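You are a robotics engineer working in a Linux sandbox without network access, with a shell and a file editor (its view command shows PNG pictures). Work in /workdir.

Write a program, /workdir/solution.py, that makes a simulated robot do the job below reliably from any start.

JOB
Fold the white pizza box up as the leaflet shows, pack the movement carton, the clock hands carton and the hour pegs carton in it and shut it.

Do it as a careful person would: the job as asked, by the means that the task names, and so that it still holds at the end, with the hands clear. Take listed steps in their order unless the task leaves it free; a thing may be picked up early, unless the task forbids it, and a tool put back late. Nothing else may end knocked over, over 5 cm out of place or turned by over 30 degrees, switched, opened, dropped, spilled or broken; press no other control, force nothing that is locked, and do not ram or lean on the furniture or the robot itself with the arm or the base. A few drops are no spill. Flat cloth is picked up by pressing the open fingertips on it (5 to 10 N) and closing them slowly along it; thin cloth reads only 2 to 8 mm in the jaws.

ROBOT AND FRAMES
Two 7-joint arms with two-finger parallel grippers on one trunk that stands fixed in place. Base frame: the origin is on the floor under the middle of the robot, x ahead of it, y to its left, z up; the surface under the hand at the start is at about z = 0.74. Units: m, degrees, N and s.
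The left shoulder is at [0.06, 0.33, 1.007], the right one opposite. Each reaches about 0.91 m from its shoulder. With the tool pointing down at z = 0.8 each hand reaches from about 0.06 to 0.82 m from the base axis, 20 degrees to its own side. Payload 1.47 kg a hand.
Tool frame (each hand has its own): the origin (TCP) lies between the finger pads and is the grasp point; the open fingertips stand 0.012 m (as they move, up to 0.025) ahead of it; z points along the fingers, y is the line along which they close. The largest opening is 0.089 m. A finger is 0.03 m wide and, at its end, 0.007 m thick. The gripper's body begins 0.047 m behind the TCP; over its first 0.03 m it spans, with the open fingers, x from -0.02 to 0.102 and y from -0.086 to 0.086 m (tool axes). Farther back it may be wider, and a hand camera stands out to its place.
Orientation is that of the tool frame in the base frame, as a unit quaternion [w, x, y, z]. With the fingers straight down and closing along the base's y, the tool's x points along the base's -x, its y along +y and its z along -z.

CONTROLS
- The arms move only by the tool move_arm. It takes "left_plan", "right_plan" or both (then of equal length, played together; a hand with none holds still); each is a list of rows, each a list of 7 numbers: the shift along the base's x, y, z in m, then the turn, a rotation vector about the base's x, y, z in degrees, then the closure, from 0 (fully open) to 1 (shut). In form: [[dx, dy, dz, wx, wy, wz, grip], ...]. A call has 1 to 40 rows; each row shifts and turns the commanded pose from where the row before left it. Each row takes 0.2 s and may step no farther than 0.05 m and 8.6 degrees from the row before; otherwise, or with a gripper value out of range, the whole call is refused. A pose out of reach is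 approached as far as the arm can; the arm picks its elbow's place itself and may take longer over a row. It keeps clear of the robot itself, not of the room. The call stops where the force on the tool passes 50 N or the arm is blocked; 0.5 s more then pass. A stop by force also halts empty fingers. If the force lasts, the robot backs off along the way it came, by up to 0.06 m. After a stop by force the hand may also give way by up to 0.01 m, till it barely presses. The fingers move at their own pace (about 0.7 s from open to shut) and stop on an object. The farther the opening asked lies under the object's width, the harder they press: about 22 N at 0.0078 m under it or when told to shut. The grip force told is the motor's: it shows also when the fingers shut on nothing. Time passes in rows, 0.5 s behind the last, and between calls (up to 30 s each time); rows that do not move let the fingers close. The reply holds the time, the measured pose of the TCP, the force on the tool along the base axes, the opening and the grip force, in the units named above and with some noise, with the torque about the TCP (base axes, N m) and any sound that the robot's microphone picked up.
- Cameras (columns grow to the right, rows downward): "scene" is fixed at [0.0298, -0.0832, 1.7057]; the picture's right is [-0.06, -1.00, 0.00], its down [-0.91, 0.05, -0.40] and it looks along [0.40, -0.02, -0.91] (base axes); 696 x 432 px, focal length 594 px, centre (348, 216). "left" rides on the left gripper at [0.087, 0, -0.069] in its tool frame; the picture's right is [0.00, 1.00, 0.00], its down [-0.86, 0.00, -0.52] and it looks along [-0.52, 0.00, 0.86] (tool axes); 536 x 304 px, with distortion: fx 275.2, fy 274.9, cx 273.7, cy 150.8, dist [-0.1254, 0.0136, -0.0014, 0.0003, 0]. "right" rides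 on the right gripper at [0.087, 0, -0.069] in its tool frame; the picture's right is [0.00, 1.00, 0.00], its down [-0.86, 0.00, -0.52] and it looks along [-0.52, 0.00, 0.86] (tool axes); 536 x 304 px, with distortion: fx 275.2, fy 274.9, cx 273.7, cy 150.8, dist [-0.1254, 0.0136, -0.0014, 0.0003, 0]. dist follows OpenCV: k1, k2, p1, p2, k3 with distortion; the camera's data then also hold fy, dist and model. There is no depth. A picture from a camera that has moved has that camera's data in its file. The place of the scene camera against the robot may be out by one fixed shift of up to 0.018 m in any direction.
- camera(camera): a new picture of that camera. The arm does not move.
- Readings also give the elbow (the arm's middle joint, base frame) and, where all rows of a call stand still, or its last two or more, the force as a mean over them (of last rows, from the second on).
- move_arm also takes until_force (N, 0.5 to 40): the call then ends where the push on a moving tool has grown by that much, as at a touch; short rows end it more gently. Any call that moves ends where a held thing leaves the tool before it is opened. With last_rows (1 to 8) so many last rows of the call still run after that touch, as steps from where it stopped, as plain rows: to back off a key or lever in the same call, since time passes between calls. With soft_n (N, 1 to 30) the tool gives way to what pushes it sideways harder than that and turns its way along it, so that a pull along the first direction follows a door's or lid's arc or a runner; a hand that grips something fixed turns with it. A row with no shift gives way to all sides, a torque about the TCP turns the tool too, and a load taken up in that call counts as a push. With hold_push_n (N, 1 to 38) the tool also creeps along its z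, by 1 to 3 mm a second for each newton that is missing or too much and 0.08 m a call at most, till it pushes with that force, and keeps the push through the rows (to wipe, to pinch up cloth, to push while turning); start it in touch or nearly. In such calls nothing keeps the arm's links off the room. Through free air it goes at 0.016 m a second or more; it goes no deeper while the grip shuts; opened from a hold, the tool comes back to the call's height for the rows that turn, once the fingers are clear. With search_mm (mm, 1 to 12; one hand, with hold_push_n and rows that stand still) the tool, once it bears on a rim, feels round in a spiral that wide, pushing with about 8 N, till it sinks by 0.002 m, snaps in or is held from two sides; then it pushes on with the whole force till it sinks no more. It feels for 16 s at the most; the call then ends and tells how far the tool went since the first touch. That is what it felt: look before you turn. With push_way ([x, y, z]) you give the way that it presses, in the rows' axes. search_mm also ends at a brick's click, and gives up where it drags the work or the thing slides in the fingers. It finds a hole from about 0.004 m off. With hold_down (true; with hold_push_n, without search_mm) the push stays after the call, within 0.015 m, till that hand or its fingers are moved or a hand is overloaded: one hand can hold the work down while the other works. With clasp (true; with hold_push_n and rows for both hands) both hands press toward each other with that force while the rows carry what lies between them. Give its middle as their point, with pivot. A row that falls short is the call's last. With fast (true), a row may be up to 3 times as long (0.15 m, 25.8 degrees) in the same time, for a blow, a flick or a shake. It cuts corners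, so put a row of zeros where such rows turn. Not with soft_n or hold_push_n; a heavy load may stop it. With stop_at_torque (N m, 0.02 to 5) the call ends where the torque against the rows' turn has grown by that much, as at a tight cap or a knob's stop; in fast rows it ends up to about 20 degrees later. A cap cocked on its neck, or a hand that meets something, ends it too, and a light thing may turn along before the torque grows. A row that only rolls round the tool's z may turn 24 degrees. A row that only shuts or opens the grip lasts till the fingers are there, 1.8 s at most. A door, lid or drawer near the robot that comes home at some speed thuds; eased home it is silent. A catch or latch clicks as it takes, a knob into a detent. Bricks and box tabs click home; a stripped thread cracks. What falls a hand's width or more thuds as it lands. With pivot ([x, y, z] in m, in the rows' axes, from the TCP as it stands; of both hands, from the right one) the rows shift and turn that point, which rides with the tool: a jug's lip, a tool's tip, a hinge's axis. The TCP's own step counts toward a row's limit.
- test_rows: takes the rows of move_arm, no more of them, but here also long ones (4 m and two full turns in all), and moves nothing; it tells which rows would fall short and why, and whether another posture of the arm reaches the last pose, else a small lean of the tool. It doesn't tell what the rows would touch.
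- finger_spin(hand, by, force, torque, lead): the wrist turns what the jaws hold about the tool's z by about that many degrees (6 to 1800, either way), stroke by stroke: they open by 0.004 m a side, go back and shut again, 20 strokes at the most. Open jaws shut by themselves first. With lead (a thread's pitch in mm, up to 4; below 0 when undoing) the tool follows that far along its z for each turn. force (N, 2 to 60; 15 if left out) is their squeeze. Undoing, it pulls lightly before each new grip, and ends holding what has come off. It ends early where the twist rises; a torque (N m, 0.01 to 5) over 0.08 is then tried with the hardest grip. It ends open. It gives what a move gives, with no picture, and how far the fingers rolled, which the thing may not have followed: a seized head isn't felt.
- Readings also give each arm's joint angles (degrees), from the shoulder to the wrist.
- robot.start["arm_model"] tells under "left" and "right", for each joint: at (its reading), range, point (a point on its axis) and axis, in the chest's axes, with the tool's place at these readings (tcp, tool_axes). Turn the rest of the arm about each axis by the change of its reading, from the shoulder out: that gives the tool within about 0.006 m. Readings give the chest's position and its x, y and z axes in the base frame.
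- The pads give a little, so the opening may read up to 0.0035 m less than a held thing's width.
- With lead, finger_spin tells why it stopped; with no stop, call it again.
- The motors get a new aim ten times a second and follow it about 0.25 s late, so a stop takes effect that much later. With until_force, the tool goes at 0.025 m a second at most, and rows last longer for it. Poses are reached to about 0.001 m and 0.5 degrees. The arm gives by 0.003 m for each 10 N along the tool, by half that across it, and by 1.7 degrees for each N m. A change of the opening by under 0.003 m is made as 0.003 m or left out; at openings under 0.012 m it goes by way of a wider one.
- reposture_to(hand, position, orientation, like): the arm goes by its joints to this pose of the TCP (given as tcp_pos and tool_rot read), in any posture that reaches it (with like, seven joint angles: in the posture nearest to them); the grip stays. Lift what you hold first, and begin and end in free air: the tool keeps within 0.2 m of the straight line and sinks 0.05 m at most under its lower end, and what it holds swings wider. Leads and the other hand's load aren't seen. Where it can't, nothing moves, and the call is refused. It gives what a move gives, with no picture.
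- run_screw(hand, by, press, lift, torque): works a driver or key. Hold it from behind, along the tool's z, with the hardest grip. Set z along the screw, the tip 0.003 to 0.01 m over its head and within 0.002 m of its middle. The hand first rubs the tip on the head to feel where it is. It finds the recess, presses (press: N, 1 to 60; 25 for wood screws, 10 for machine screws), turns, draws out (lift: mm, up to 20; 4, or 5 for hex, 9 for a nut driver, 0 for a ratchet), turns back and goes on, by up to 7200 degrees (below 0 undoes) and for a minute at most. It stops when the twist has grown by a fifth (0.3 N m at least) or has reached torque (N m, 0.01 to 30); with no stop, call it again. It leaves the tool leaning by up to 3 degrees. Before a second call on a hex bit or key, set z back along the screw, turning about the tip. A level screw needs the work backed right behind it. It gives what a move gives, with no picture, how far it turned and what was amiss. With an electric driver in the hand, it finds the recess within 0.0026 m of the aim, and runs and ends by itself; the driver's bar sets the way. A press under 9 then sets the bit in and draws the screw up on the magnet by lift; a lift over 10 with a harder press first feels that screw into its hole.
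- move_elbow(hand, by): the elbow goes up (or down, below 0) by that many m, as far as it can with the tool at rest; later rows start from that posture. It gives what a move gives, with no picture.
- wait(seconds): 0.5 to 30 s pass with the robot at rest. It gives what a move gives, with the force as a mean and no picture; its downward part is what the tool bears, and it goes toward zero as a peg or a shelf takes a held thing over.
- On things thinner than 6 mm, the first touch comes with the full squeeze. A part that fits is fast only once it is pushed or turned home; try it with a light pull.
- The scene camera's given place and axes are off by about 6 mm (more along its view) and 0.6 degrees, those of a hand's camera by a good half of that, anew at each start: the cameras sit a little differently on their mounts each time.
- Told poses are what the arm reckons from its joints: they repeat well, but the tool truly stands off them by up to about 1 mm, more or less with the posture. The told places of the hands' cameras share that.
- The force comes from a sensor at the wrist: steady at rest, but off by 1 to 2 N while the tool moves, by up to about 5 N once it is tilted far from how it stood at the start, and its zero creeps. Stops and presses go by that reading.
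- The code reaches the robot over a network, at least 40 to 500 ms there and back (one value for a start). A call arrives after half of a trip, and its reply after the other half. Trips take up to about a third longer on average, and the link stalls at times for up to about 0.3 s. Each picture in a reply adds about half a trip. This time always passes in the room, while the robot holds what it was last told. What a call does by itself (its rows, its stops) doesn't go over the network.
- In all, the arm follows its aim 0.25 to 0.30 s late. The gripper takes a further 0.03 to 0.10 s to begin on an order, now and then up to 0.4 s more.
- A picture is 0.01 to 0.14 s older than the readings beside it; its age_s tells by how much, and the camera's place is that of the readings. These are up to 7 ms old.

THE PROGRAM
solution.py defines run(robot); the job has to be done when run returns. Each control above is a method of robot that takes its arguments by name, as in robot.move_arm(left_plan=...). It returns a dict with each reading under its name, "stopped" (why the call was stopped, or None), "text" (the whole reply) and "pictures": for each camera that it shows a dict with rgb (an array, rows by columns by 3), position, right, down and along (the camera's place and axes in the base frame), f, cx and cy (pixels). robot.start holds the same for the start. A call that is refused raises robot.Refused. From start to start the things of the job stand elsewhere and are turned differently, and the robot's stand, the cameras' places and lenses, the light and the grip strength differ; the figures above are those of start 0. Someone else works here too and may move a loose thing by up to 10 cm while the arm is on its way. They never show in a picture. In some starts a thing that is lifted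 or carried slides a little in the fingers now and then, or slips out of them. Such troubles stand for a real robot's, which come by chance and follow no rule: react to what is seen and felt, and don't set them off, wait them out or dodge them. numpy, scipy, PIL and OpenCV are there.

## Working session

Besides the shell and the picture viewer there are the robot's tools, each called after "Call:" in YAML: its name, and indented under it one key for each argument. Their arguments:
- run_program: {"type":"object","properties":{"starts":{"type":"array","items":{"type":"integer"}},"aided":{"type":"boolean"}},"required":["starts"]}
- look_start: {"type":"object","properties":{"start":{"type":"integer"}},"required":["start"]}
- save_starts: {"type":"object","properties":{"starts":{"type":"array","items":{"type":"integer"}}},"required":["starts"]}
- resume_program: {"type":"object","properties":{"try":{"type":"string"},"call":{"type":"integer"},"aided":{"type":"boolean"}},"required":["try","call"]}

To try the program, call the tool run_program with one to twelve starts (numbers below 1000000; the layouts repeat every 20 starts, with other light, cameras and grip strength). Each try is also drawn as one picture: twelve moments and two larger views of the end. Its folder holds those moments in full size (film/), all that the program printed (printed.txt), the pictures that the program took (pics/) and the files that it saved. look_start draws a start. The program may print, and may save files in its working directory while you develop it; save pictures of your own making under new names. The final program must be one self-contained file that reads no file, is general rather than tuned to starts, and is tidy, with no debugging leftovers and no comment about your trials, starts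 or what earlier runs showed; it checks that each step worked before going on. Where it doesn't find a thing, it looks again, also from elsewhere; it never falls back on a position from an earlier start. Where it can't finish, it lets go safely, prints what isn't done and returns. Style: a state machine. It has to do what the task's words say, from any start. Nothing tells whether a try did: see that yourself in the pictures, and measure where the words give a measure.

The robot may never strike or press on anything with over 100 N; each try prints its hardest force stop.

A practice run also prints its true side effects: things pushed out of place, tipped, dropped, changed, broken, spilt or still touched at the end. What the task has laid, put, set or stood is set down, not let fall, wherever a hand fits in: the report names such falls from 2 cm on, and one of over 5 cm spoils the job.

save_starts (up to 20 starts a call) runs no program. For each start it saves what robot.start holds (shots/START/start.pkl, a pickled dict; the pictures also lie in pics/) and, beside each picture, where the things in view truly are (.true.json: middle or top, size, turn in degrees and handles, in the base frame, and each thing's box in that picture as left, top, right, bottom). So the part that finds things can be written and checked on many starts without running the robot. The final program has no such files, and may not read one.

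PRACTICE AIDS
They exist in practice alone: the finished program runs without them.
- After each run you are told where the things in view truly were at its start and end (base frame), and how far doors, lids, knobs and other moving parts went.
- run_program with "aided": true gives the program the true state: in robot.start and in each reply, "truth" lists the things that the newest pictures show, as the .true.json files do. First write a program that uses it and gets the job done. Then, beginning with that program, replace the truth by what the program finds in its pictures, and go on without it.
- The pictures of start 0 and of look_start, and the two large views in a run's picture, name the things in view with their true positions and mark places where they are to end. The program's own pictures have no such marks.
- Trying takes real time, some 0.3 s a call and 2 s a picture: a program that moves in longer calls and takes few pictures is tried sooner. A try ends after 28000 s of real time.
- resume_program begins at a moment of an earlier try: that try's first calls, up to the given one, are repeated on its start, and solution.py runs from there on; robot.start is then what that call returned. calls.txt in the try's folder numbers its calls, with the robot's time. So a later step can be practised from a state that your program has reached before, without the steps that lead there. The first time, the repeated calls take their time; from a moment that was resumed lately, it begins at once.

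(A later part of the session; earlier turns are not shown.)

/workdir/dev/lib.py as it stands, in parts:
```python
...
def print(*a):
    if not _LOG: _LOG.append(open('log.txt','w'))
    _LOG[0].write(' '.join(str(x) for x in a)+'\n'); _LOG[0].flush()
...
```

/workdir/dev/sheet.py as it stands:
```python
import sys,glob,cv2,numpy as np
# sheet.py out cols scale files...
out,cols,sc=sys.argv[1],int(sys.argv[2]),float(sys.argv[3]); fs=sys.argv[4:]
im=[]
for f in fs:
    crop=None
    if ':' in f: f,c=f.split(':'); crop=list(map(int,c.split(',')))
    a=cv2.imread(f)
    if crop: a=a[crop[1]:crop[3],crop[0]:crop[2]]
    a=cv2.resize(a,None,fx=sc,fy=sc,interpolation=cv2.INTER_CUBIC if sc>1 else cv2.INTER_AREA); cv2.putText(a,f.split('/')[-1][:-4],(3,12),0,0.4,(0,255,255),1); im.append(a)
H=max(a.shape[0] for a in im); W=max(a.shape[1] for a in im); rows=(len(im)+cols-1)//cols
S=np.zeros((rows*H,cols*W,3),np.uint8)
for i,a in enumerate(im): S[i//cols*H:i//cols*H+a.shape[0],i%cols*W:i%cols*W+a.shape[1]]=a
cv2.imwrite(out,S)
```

```bash
cd /workdir; ls -ld --time-style=full-iso runs/06[4-9]* | cut -c30-; tail -qn1 runs/06[4-9]*/log.txt | cut -c1-200; ls runs/064*
```

```text
 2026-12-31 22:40:31.467047269 +0000 runs/064_start1
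 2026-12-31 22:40:16.975046658 +0000 runs/064_start14
 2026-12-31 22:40:15.715046605 +0000 runs/064_start19
 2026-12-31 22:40:21.495046849 +0000 runs/064_start2
 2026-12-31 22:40:28.363047139 +0000 runs/064_start5
 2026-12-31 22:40:17.563046683 +0000 runs/064_start9
[4] 19.4  | l tip[399.1   1.8 167.5] err[ 0.2 -0.1 -0.3] rot0.5 F[ 0.1  0.1 -0.1] w88.8 | r tip[ 398.6 -399.8  168.4] err[-0.4 -1.8  0.6] rot0.3 F[ 0.1  0.  -0.1] w88.8
[4] 17.8  | l tip[ 438.4 -145.7  166. ] err[ 0.4 -1.6 -1.8] rot0.4 F[-0.2 -0.1  0. ] w88.7 | r tip[ 436.7 -545.8  167.7] err[-1.3 -1.8 -0.1] rot0.3 F[ 0.1 -0.1  0. ] w88.7
[4] 15.7  | l tip[ 454.8 -134.3  168. ] err[-0.1  0.7  0.1] rot0.4 F[ 0.3  0.2 -0.3] w88.9 | r tip[ 454.3 -532.8  167.2] err[-0.7  2.2 -0.7] rot0.1 F[0.2 0.1 0.1] w88.9
[4] 23.2  | l tip[ 432.3 -104.   167.9] err[ 0.2 -2.   0.1] rot0.4 F[0.2 0.  0. ] w88.8 | r tip[ 431.2 -504.3  167.6] err[-0.8 -2.3 -0.2] rot0.1 F[-0.2 -0.2  0.1] w88.8
[4] 16.0  | l tip[368.6  22.2 167.6] err[-1.5 -1.8 -0.2] rot0.6 F[-0.4  0.3  0. ] w88.8 | r tip[ 370.9 -376.   168.4] err[0.9 0.  0.6] rot0.2 F[0.1 0.1 0.1] w88.8
[4] 17.4  | l tip[485.5 -86.5 167.3] err[-0.5  0.5 -0.5] rot0.3 F[-0.5  0.  -0.1] w88.8 | r tip[ 485.5 -489.1  168.3] err[-0.5 -2.   0.5] rot0.4 F[ 0.1  0.2 -0.3] w88.8
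runs/064_start1:
calls.txt
data.pkl
film
film.png
joints.txt
log.txt
pics
printed.txt
solution.py

runs/064_start14:
calls.txt
data.pkl
film
film.png
joints.txt
log.txt
pics
printed.txt
solution.py

runs/064_start19:
calls.txt
data.pkl
film
film.png
joints.txt
log.txt
pics
printed.txt
solution.py

runs/064_start2:
calls.txt
data.pkl
film
film.png
joints.txt
log.txt
pics
printed.txt
solution.py

runs/064_start5:
calls.txt
data.pkl
film
film.png
joints.txt
log.txt
pics
printed.txt
solution.py

runs/064_start9:
calls.txt
data.pkl
film
film.png
joints.txt
log.txt
pics
printed.txt
solution.py
```

```bash
cd /workdir; python3 dev/sheet.py v/a.png 2 0.9 $(ls runs/064_start5/pics/*.png | grep -v scene | tail -8); python3 - <<'EOF'
import pickle,numpy as np
st=pickle.load(open('/workdir/shots/0/start.pkl','rb'))
m=st['arm_model']['right']
for k,v in m.items():
    if k not in('at','range','point','axis'): print(k,v)
EOF
```

```text
slides [False, False, False, False, False, False, False]
tcp [0.5384, -0.1624, -0.029]
tool_axes [[-1.0, -0.0005, -0.0005], [-0.0005, 1.0, -0.0002], [0.0005, -0.0002, -1.0]]
```

View /workdir/v/a.png

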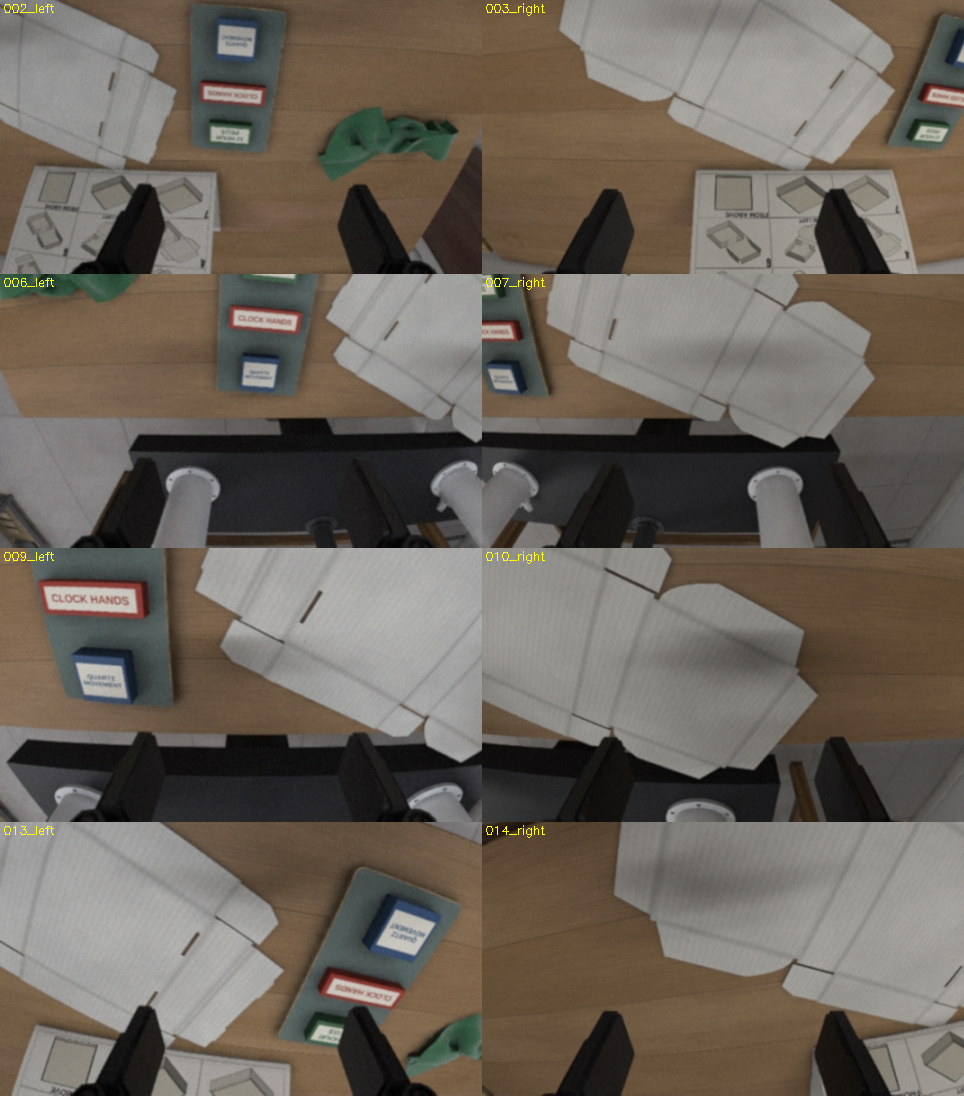

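```bash
cd /workdir; python3 - <<'EOF'
import glob,numpy as np
np.set_printoptions(precision=0,suppress=True,linewidth=200)
for f in ['runs/064_start5','runs/064_start14','runs/061_start0','runs/039_start0','runs/051_start0']:
    L=[eval(l) for l in open(f+'/joints.txt')]
    print(f)
    for l in L[::max(1,len(L)//5)]: print('  ',l[0][:8].ljust(8),np.array(l[1]),np.array(l[2]))
EOF
grep -h "would\|too near\|singular\|limit" runs/*/log.txt runs/*/printed.txt 2>/dev/null | grep -o "(row [0-9]*: [^;]*" | sed 's/(row [0-9]*: //' | sort | uniq -c
```

```text
runs/064_start5
            [  67.  -33.  -33.  124.  -18.   84. -140.] [  73.  -39.  -38.  125.  -23.   87. -138.]
            [ 31. -19.  -9. 119.  -3.  80.  23.] [ 35. -21. -15. 120.  -5.  80.  22.]
            [ 41.  -1.   1. 126.  -0.  54.  43.] [ 27. -23. -33. 144. -14.  56.   4.]
            [  43.   -3.    2.  129.   -0.   54. -125.] [  55.  -51.  -55.  148.  -42.   73. -142.]
runs/064_start14
            [  42.  -27.  -16.  125.   -7.   82. -151.] [  81.  -42.  -42.  124.  -27.   90. -133.]
            [ 11. -18.   7. 119.   2.  80.  18.] [ 42. -21. -21. 120.  -8.  81.  24.]
            [ 34.  33.  22.  82. -13.  68.  57.] [ 29.   5. -57. 122.   6.  56. -31.]
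            [  15.   39.   50.   85.  -31.   71. -101.] [ 27.  -7. -55. 129.  -6.  54. 165.]
runs/061_start0
   back     [ -7.  20.  49. 146.  -3.  10. 130.] [ -8. -29.  10. 152.  12.  57.  -4.]
            [ -7.  20.  49. 146.  -3.  10. 130.] [-28.  -3. -15. 130.  30.  84.  37.]
   push     [ -7.  20.  49. 146.  -3.  10. 130.] [ -4. -21.  28. 148.  52.  50.  81.]
   down     [-90.  48. 122. 142. -32.  62.  52.] [ -1.  -6.  31. 150.  63.  33.  68.]
   off      [-54.  28.  94. 139. -27.  36.  58.] [ -2. -12.  29. 152.  60.  39.  70.]
   stop     [-54.  28.  94. 139. -27.  36.  58.] [ -8.   5.  34. 156.  29.  16.  90.]
runs/039_start0
   more     [ 44.  30.  17. 118. -56.  25.  -4.] [  6.   9.  19. 141.  -5.  31. 119.]
            [  24.  -17.   28.  141.   10.   54. -129.] [  4.  17.  19. 128.  -5.  43. 111.]
   press 13 [-70. -53. 117. 100.  54.  62. 122.] [-13.  26.  30. 124.   6.  51. -49.]
            [-35. -35.  71. 135.  37.  64. 109.] [-13.  26.  30. 124.   6.  51. -49.]
            [  4.  37.  42. 123. -34.  15.  73.] [-24. -15.  19. 140.   6.  53. -14.]
runs/051_start0
            [ 19.  61.  42.  80. -21.  36.  55.] [-27. -20.  38. 171.  29.  24.  68.]
   wait     [ 19.  61.  42.  81. -21.  36.  55.] [-19. -19.  30. 172.  30.  14.  72.]
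   more     [ 19.  61.  42.  81. -21.  36.  55.] [-31.  -8.  36. 163.  12.  24.  83.]
   hold     [ 22.  52.  36.  97. -27.  19.  66.] [-22. -10.  10. 144.   3.  46. -15.]
   arc 100  [ 22.  52.  36.  98. -27.  19.  66.] [-22.   1.  14. 148.  20.  35. -26.]
   more     [ 22.  52.  36.  98. -27.  18.  66.] [-20.   3.  16. 150.  -2.  27.  -3.]
     25 the arm would meet the other arm
      2 the arm would meet the robot's body
```

```bash
cd /workdir; ls; ls dev runs | head -120; wc -l dev/*.py
```

```text
dev
pics
runs
shots
solution.py
start0
v
dev:
base.py
comp.py
e1.py
e2.py
e3.py
e4.py
geo0.py
last.sh
lib.py
mk.sh
ops.py
poses.json
rect.py
sheet.py
top.py

runs:
002_start0
003_start0
004_start0
005_start0
006_start0
007_start0
008_start0
009_start0
010_start0
011_start0
012_start0
013_start0
014_start0
015_start0
016_start0
017_start0
018_start0
019_start0
020_start0
021_start0
022_start0
023_start0
024_start0
025_start0
026_start0
027_start0
028_start0
029_start0
030_start0
031_start0
032_start0
033_start0
034_start0
035_start0
036_start0
037_start0
038_start0
039_start0
040_start0
041_start0
042_start0
043_start0
044_start0
045_start0
046_start0
047_start0
048_start0
049_start0
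050_start0
051_start0
052_start0
053_start0
054_start0
055_start0
056_start0
057_start0
058_start0
059_start0
060_start0
061_start0
062_start0
063_start0
064_start1
064_start14
064_start19
064_start2
064_start5
064_start9
   12 dev/base.py
   19 dev/comp.py
   16 dev/e1.py
    9 dev/e2.py
   10 dev/e3.py
    2 dev/e4.py
   27 dev/geo0.py
  196 dev/lib.py
  326 dev/ops.py
   34 dev/rect.py
   14 dev/sheet.py
   16 dev/top.py
  681 total
```

```bash
cd /workdir; cat dev/lib.py
```

```text
import numpy as np, cv2, math, time, re
from scipy.spatial.transform import Rotation as Rot
np.set_printoptions(precision=1, suppress=True, linewidth=200)
X,Y,Z=np.eye(3)
_LOG=[]
def print(*a):
    if not _LOG: _LOG.append(open('log.txt','w'))
    _LOG[0].write(' '.join(str(x) for x in a)+'\n'); _LOG[0].flush()
def q2R(q): return Rot.from_quat([q[1], q[2], q[3], q[0]]).as_matrix()
def R2q(R):
    q = Rot.from_matrix(R).as_quat(); return [float(q[3]), float(q[0]), float(q[1]), float(q[2])]
def unit(a): a=np.asarray(a,float); return a/np.linalg.norm(a)
def rot(axis, deg): return Rot.from_rotvec(unit(axis) * math.radians(deg)).as_matrix()
def rv(R): return np.degrees(Rot.from_matrix(R).as_rotvec())
def frame(z,x):
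    z=unit(z); x=unit(np.asarray(x,float)-z*np.dot(x,z)); return np.column_stack([x,np.cross(z,x),z])
DOWN = np.diag([-1.0, 1.0, -1.0])
def tipz(w):
    y=w/2+0.026-0.035
    return 0.059098+math.sqrt(0.055**2-y*y)+0.061-0.15
def V(*a): return np.array(a,float)
def rodr(a,th):
    K=np.array([[0,-a[2],a[1]],[a[2],0,-a[0]],[-a[1],a[0],0]]); return np.eye(3)+math.sin(th)*K+(1-math.cos(th))*K@K
class Kin:
    def __init__(s,m,chest):
        s.at=np.radians(m['at']); s.lim=np.radians(m['range']); s.pt=np.array(m['point'])+chest
        s.ax=np.array([unit(a) for a in m['axis']]); s.tcp=np.array(m['tcp'])+chest
        A=np.array(m['tool_axes']).T; u,_,vt=np.linalg.svd(A); s.Rt=u@vt
    def fk(s,q):
        R=np.eye(3); t=np.zeros(3); P=[];A=[]
        for i in range(7):
            P.append(R@s.pt[i]+t); A.append(R@s.ax[i])
            Q=rodr(s.ax[i],q[i]-s.at[i]); t=R@(s.pt[i]-Q@s.pt[i])+t; R=R@Q
        return R@s.tcp+t,R@s.Rt,np.array(P),np.array(A)
    def ik(s,p,R,q,n=60,pull=0.3):
        q=np.array(q,float)
        for it in range(n):
            p0,R0,P,A=s.fk(q)
            e=np.r_[p-p0,0.3*np.radians(rv(R@R0.T))]
            J=np.vstack([np.cross(A,p0-P).T,0.3*A.T])
            Ji=J.T@np.linalg.inv(J@J.T+1e-4*np.eye(6))
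            pref=np.zeros(7); pref[2]=-q[2]*pull*(it<n-8)
            dq=Ji@e+(np.eye(7)-Ji@J)@pref
            q+=dq*min(1,0.3/(np.abs(dq).max()+1e-9))
        q[6]=(q[6]+np.pi)%(2*np.pi)-np.pi
        return q,np.linalg.norm(e)
    def solve(s,p,R):
        d=p-s.pt[0]; q=np.radians([s.ax[0][2]*np.degrees(np.arctan2(d[1],d[0])),0,0,0,0,0,0])
        q[1:]=np.radians([10,0,70,0,60,0])
        q[6]=np.radians(rv(R@s.fk(q)[1].T)@s.fk(q)[3][6])
        return s.ik(p,R,q)
class Stop(Exception): pass
class Rig:
    strict=True
    def __init__(s,robot):
        s.robot=robot; s.r=robot.start; s.n=0
        if "left_tcp_pos" not in s.r: s.r={**s.r,**robot.wait(seconds=0.5)}; s.n=1
        s.p={};s.R={};s.g={}
        s.kin={h:Kin(robot.start['arm_model'][h],np.array(robot.start['chest position'])) for h in ('left','right')}
        for h in ('left','right'):
            s.sync(h); s.g[h]=float(np.clip(1-s.r[h+'_width']/0.0888,0,1))
        s.T={}; s.note()
        s.o=None
    def note(s):
        for t in s.r.get('truth',[]) or []: s.T[t['name'].replace('white pizza box ','')]=t
    def set_box(s,x,y,yaw): s.o=V(x,y,0.74); s.B=rot(Z,yaw)
    def box_truth(s):
        s.r=s.robot.camera(camera='scene'); s.n+=1; s.note()
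        b=s.T['white pizza box']; yaw=b['yaw']+180
        now={t['name'].replace('white pizza box ',''):t for t in s.r['truth']}
        for n,sg in (('back wall',-1),('front wall',1)):
            pass
        s.set_box(b['centre'][0],b['centre'][1],yaw)
    def sync(s,h):
        s.p[h]=np.array(s.r[h+'_tcp_pos']); s.R[h]=q2R(s.r[h+'_tool_rot'])
        f=np.array(s.r[h+'_force'])
        if np.linalg.norm(f)>1.6: s.p[h]=s.p[h]-s.C(h)@f
    def C(s,h):
        p,R,P,A=s.kin[h].fk(np.radians(s.r[h+'_joint angles'])); J=np.cross(A,p+R[:,2]*0.02-P).T
        return 1.05*(J@np.diag(1/V(1500,1500,1000,1000,1000,800,800))@J.T+R@np.diag([.15e-3,.15e-3,.3e-3])@R.T)
    def give(s,h,f):
        """box mm that the tool gives under the box-frame force f"""
        return s.B.T@s.C(h)@s.B@f*1000
    def W(s,pb): return s.o+s.B@(np.asarray(pb,float)/1000)
    def toB(s,p): return (np.asarray(p)-s.o)@s.B*1000
    def pose(s,pb,Rb,g,pt=None):
        """tool point pt (mm; z from the fingertips) at pb (box mm)"""
        R=s.B@Rb; off=V(0,0,tipz(0.0888*(1-g)))
        if pt is not None: off=off+np.asarray(pt,float)/1000
        return (s.W(pb)-R@off,R,g)
    def tip(s,h,pt=(0,0,0)):
        R=q2R(s.r[h+'_tool_rot'])
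        return s.toB(np.array(s.r[h+'_tcp_pos'])+R@(V(0,0,tipz(s.r[h+'_width']))+V(*pt)/1000))
    def force(s,h): return np.array(s.r[h+'_force'])@s.B
    def rows(s,h,poses,step,turn):
        p,R=s.p[h],s.R[h]; out=[]
        for (p1,R1,g) in poses:
            d=p1-p; w=rv(R1@R.T)
            n=int(max(1,np.ceil(max(np.linalg.norm(d)/step,np.linalg.norm(w)/turn)-1e-6)))
            out+=[[*map(float,d/n),*map(float,w/n),float(g)] for _ in range(n)]
            p,R=p1,R1
        return out
    def go(s,left=None,right=None,step=0.04,turn=8,tag='',**kw):
        plan={}
        for h,ps in (('left',left),('right',right)):
            if ps is None: continue
            if isinstance(ps,tuple): ps=[ps]
            plan[h]=(s.rows(h,ps,step,turn),ps[-1])
        n=max(len(v[0]) for v in plan.values())
        for h,(rows,last) in plan.items(): rows+=[[0,0,0,0,0,0,rows[-1][6]]]*(n-len(rows))
        i=0
        while i<n:
            s.r=s.robot.move_arm(**{h+'_plan':v[0][i:i+40] for h,v in plan.items()},**kw); s.n+=1
            if s.r['stopped'] and 'left the tool' in s.r['stopped']:
                s.log(tag+' (left)',plan)
                i+=int(re.search(r'row (\d+)',s.r['stopped']).group(1)); s.r['stopped']=None; continue
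            if s.r['stopped']: break
            i+=40
        for h,(rows,last) in plan.items():
            s.g[h]=last[2]
            s.p[h],s.R[h]=last[0],last[1]
        s.note()
        s.log(tag,plan)
        for h in plan: s.sync(h)
        for k in s.r:
            if 'out of reach' in k and s.strict: raise Stop(k+' '+str(s.r[k]))
        if s.r['stopped'] and 'as was asked' not in s.r['stopped'] and s.strict: raise Stop(s.r['stopped'])
        return s.r['stopped']
    def log(s,tag,hands=('left','right')):
        t=f"[{s.n}] {s.r['time']:.1f} {tag}"
        for h in hands:
            e=(np.array(s.r[h+'_tcp_pos'])-s.p[h])@s.B*1000
            t+=f" | {h[0]} tip{s.tip(h)} err{e} rot{np.linalg.norm(rv(q2R(s.r[h+'_tool_rot'])@s.R[h].T)):.1f} F{s.force(h)} w{s.r[h+'_width']*1000:.1f}"
        if s.r['stopped']: t+=' STOP '+(str(s.r['stopped'])[:130] if 'as was asked' not in s.r['stopped'] else 'touch')
        for k in s.r:
            if 'sound' in k or 'heard' in k or 'reach' in k: t+=f'\n      !! {k}={s.r[k]}'
        print(t)
        with open('joints.txt','a') as f: f.write(repr((tag,s.r['left_joint angles'],s.r['right_joint angles'],[str(s.r[k]) for k in s.r if 'out of reach' in k],s.r['stopped']))+'\n')
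    def rel(s,h,d,g=None,**kw):
        return s.go(**{h:(s.p[h]+s.B@V(*d)/1000,s.R[h],s.g[h] if g is None else g)},**kw)
    def look(s,cam='scene',tag=''):
        s.r={**s.r,**s.robot.camera(camera=cam)}; s.n+=1; s.note()
        now={t['name'].replace('white pizza box ',''):t for t in s.r.get('truth',[])}
        b=now.get('white pizza box')
        print(f"[{s.n}] look {cam} {tag}", (b['centre'],b['yaw'],b['tilt']) if b else None, {''.join(w[0] for w in k.split()) if k!='lid' else k:t['now'] for k,t in now.items() if 'now' in t and abs(t['now'])>0.5})
        return s.r['pictures'][cam]
    def wait(s,t=0.5,tag='wait',hands=('left','right')):
        s.r=s.robot.wait(seconds=t); s.n+=1; s.log(tag,hands)
    def swing(s,h,pose):
        """poses that lead to pose, rolling the way that the wrist allows"""
        p1,R1,g=pose; p0,R0=s.p[h],s.R[h]
        q1,e=s.kin[h].solve(p1,R1); q0=np.radians(s.r[h+'_joint angles'])
        k=s.kin[h]; sg=np.sign(k.ax[6]@k.Rt[:,2])
        want=np.degrees(q1[6]-q0[6])*sg
        ax=np.cross(R0[:,2],R1[:,2]); an=math.degrees(math.atan2(np.linalg.norm(ax),R0[:,2]@R1[:,2]))
        ax=ax if an>1e-3 else X
        D=(rot(ax,an)@R0).T@R1; tw=math.degrees(math.atan2(D[1,0],D[0,0]))
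        tw+=360*round((want-tw)/360)
        n=int(max(1,np.ceil(max(np.linalg.norm(p1-p0)/0.045,math.hypot(an,tw)/8))))
        if e>0.001: print('   swing',h,'q',np.degrees(q1),round(e,4),'twist',round(tw))
        return [(p0+(p1-p0)*i/n,rot(ax,an*i/n)@R0@rot(Z,tw*i/n),g) for i in range(1,n+1)]
    def fly(s,left=None,right=None,**kw):
        st=s.go(left=left and s.swing('left',left),right=right and s.swing('right',right),step=0.05,turn=8.5,**kw)
        return st
    def still(s,h,n): return [(s.p[h],s.R[h],s.g[h])]*n
    def way(s,d): return list(map(float,s.B@unit(d)))
    def hold(s,h,F,n=3): s.go(**{h:s.still(h,n)},hold_push_n=F,hold_down=True,push_way=[0,0,-1],tag='hold')
    def off(s,h,d,**kw):
        s.rel(h,d,**kw); s.sync(h)
    def retruth(s,cam='scene'):
        s.look(cam); now={t['name'].replace('white pizza box ',''):t for t in s.r['truth']}
        M={'white pizza box':(0,0),'back wall':(0,-91.6),'front wall':(0,91.5),'left side':(96.5,0),'right side':(-96.5,0)}
        A=np.array([M[k] for k in M if k in now])/1000; Bp=np.array([(now[k].get('pivot') or now[k]['centre'])[:2] for k in M if k in now])
        a,b=A-A.mean(0),Bp-Bp.mean(0)
        yaw=math.degrees(math.atan2((a[:,0]*b[:,1]-a[:,1]*b[:,0]).sum(),(a*b).sum()))
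        o=Bp.mean(0)-rot(Z,yaw)[:2,:2]@A.mean(0); s.set_box(o[0],o[1],yaw); print('   box',(o*1000).round(1),round(yaw,2))
    def about(s,h,pt,Rb,d=(0,0,0),n=1):
        """n poses that turn the commanded pose by Rb (box axes) about tool point pt and shift it by d"""
        p,R=s.p[h],s.R[h]; off=V(0,0,tipz(0.0888*(1-s.g[h])))+V(*pt)/1000; c=p+R@off; w=s.B@rv(Rb); out=[]
        for i in range(1,n+1):
            Q=Rot.from_rotvec(np.radians(w*i/n)).as_matrix()@R
            out.append((c+s.B@V(*d)/1000*i/n-Q@off,Q,s.g[h]))
        return out

    def ang(s,*names,cams=('scene','left','right')):
        got={}
        for c in cams:
            s.r={**s.r,**s.robot.camera(camera=c)}; s.n+=1
            for t in s.r['truth']:
                if 'now' in t: got[t['name'].replace('white pizza box ','')]=t['now']
            if all(n in got for n in names): break
        print('   angles',{''.join(w[0] for w in k.split()) if k!='lid' else k:v for k,v in got.items() if abs(v)>0.5})
        return [got.get(n) for n in names]
def run(robot):
    try: main(robot)
    except Stop as e: print('STOPPED',e)
```

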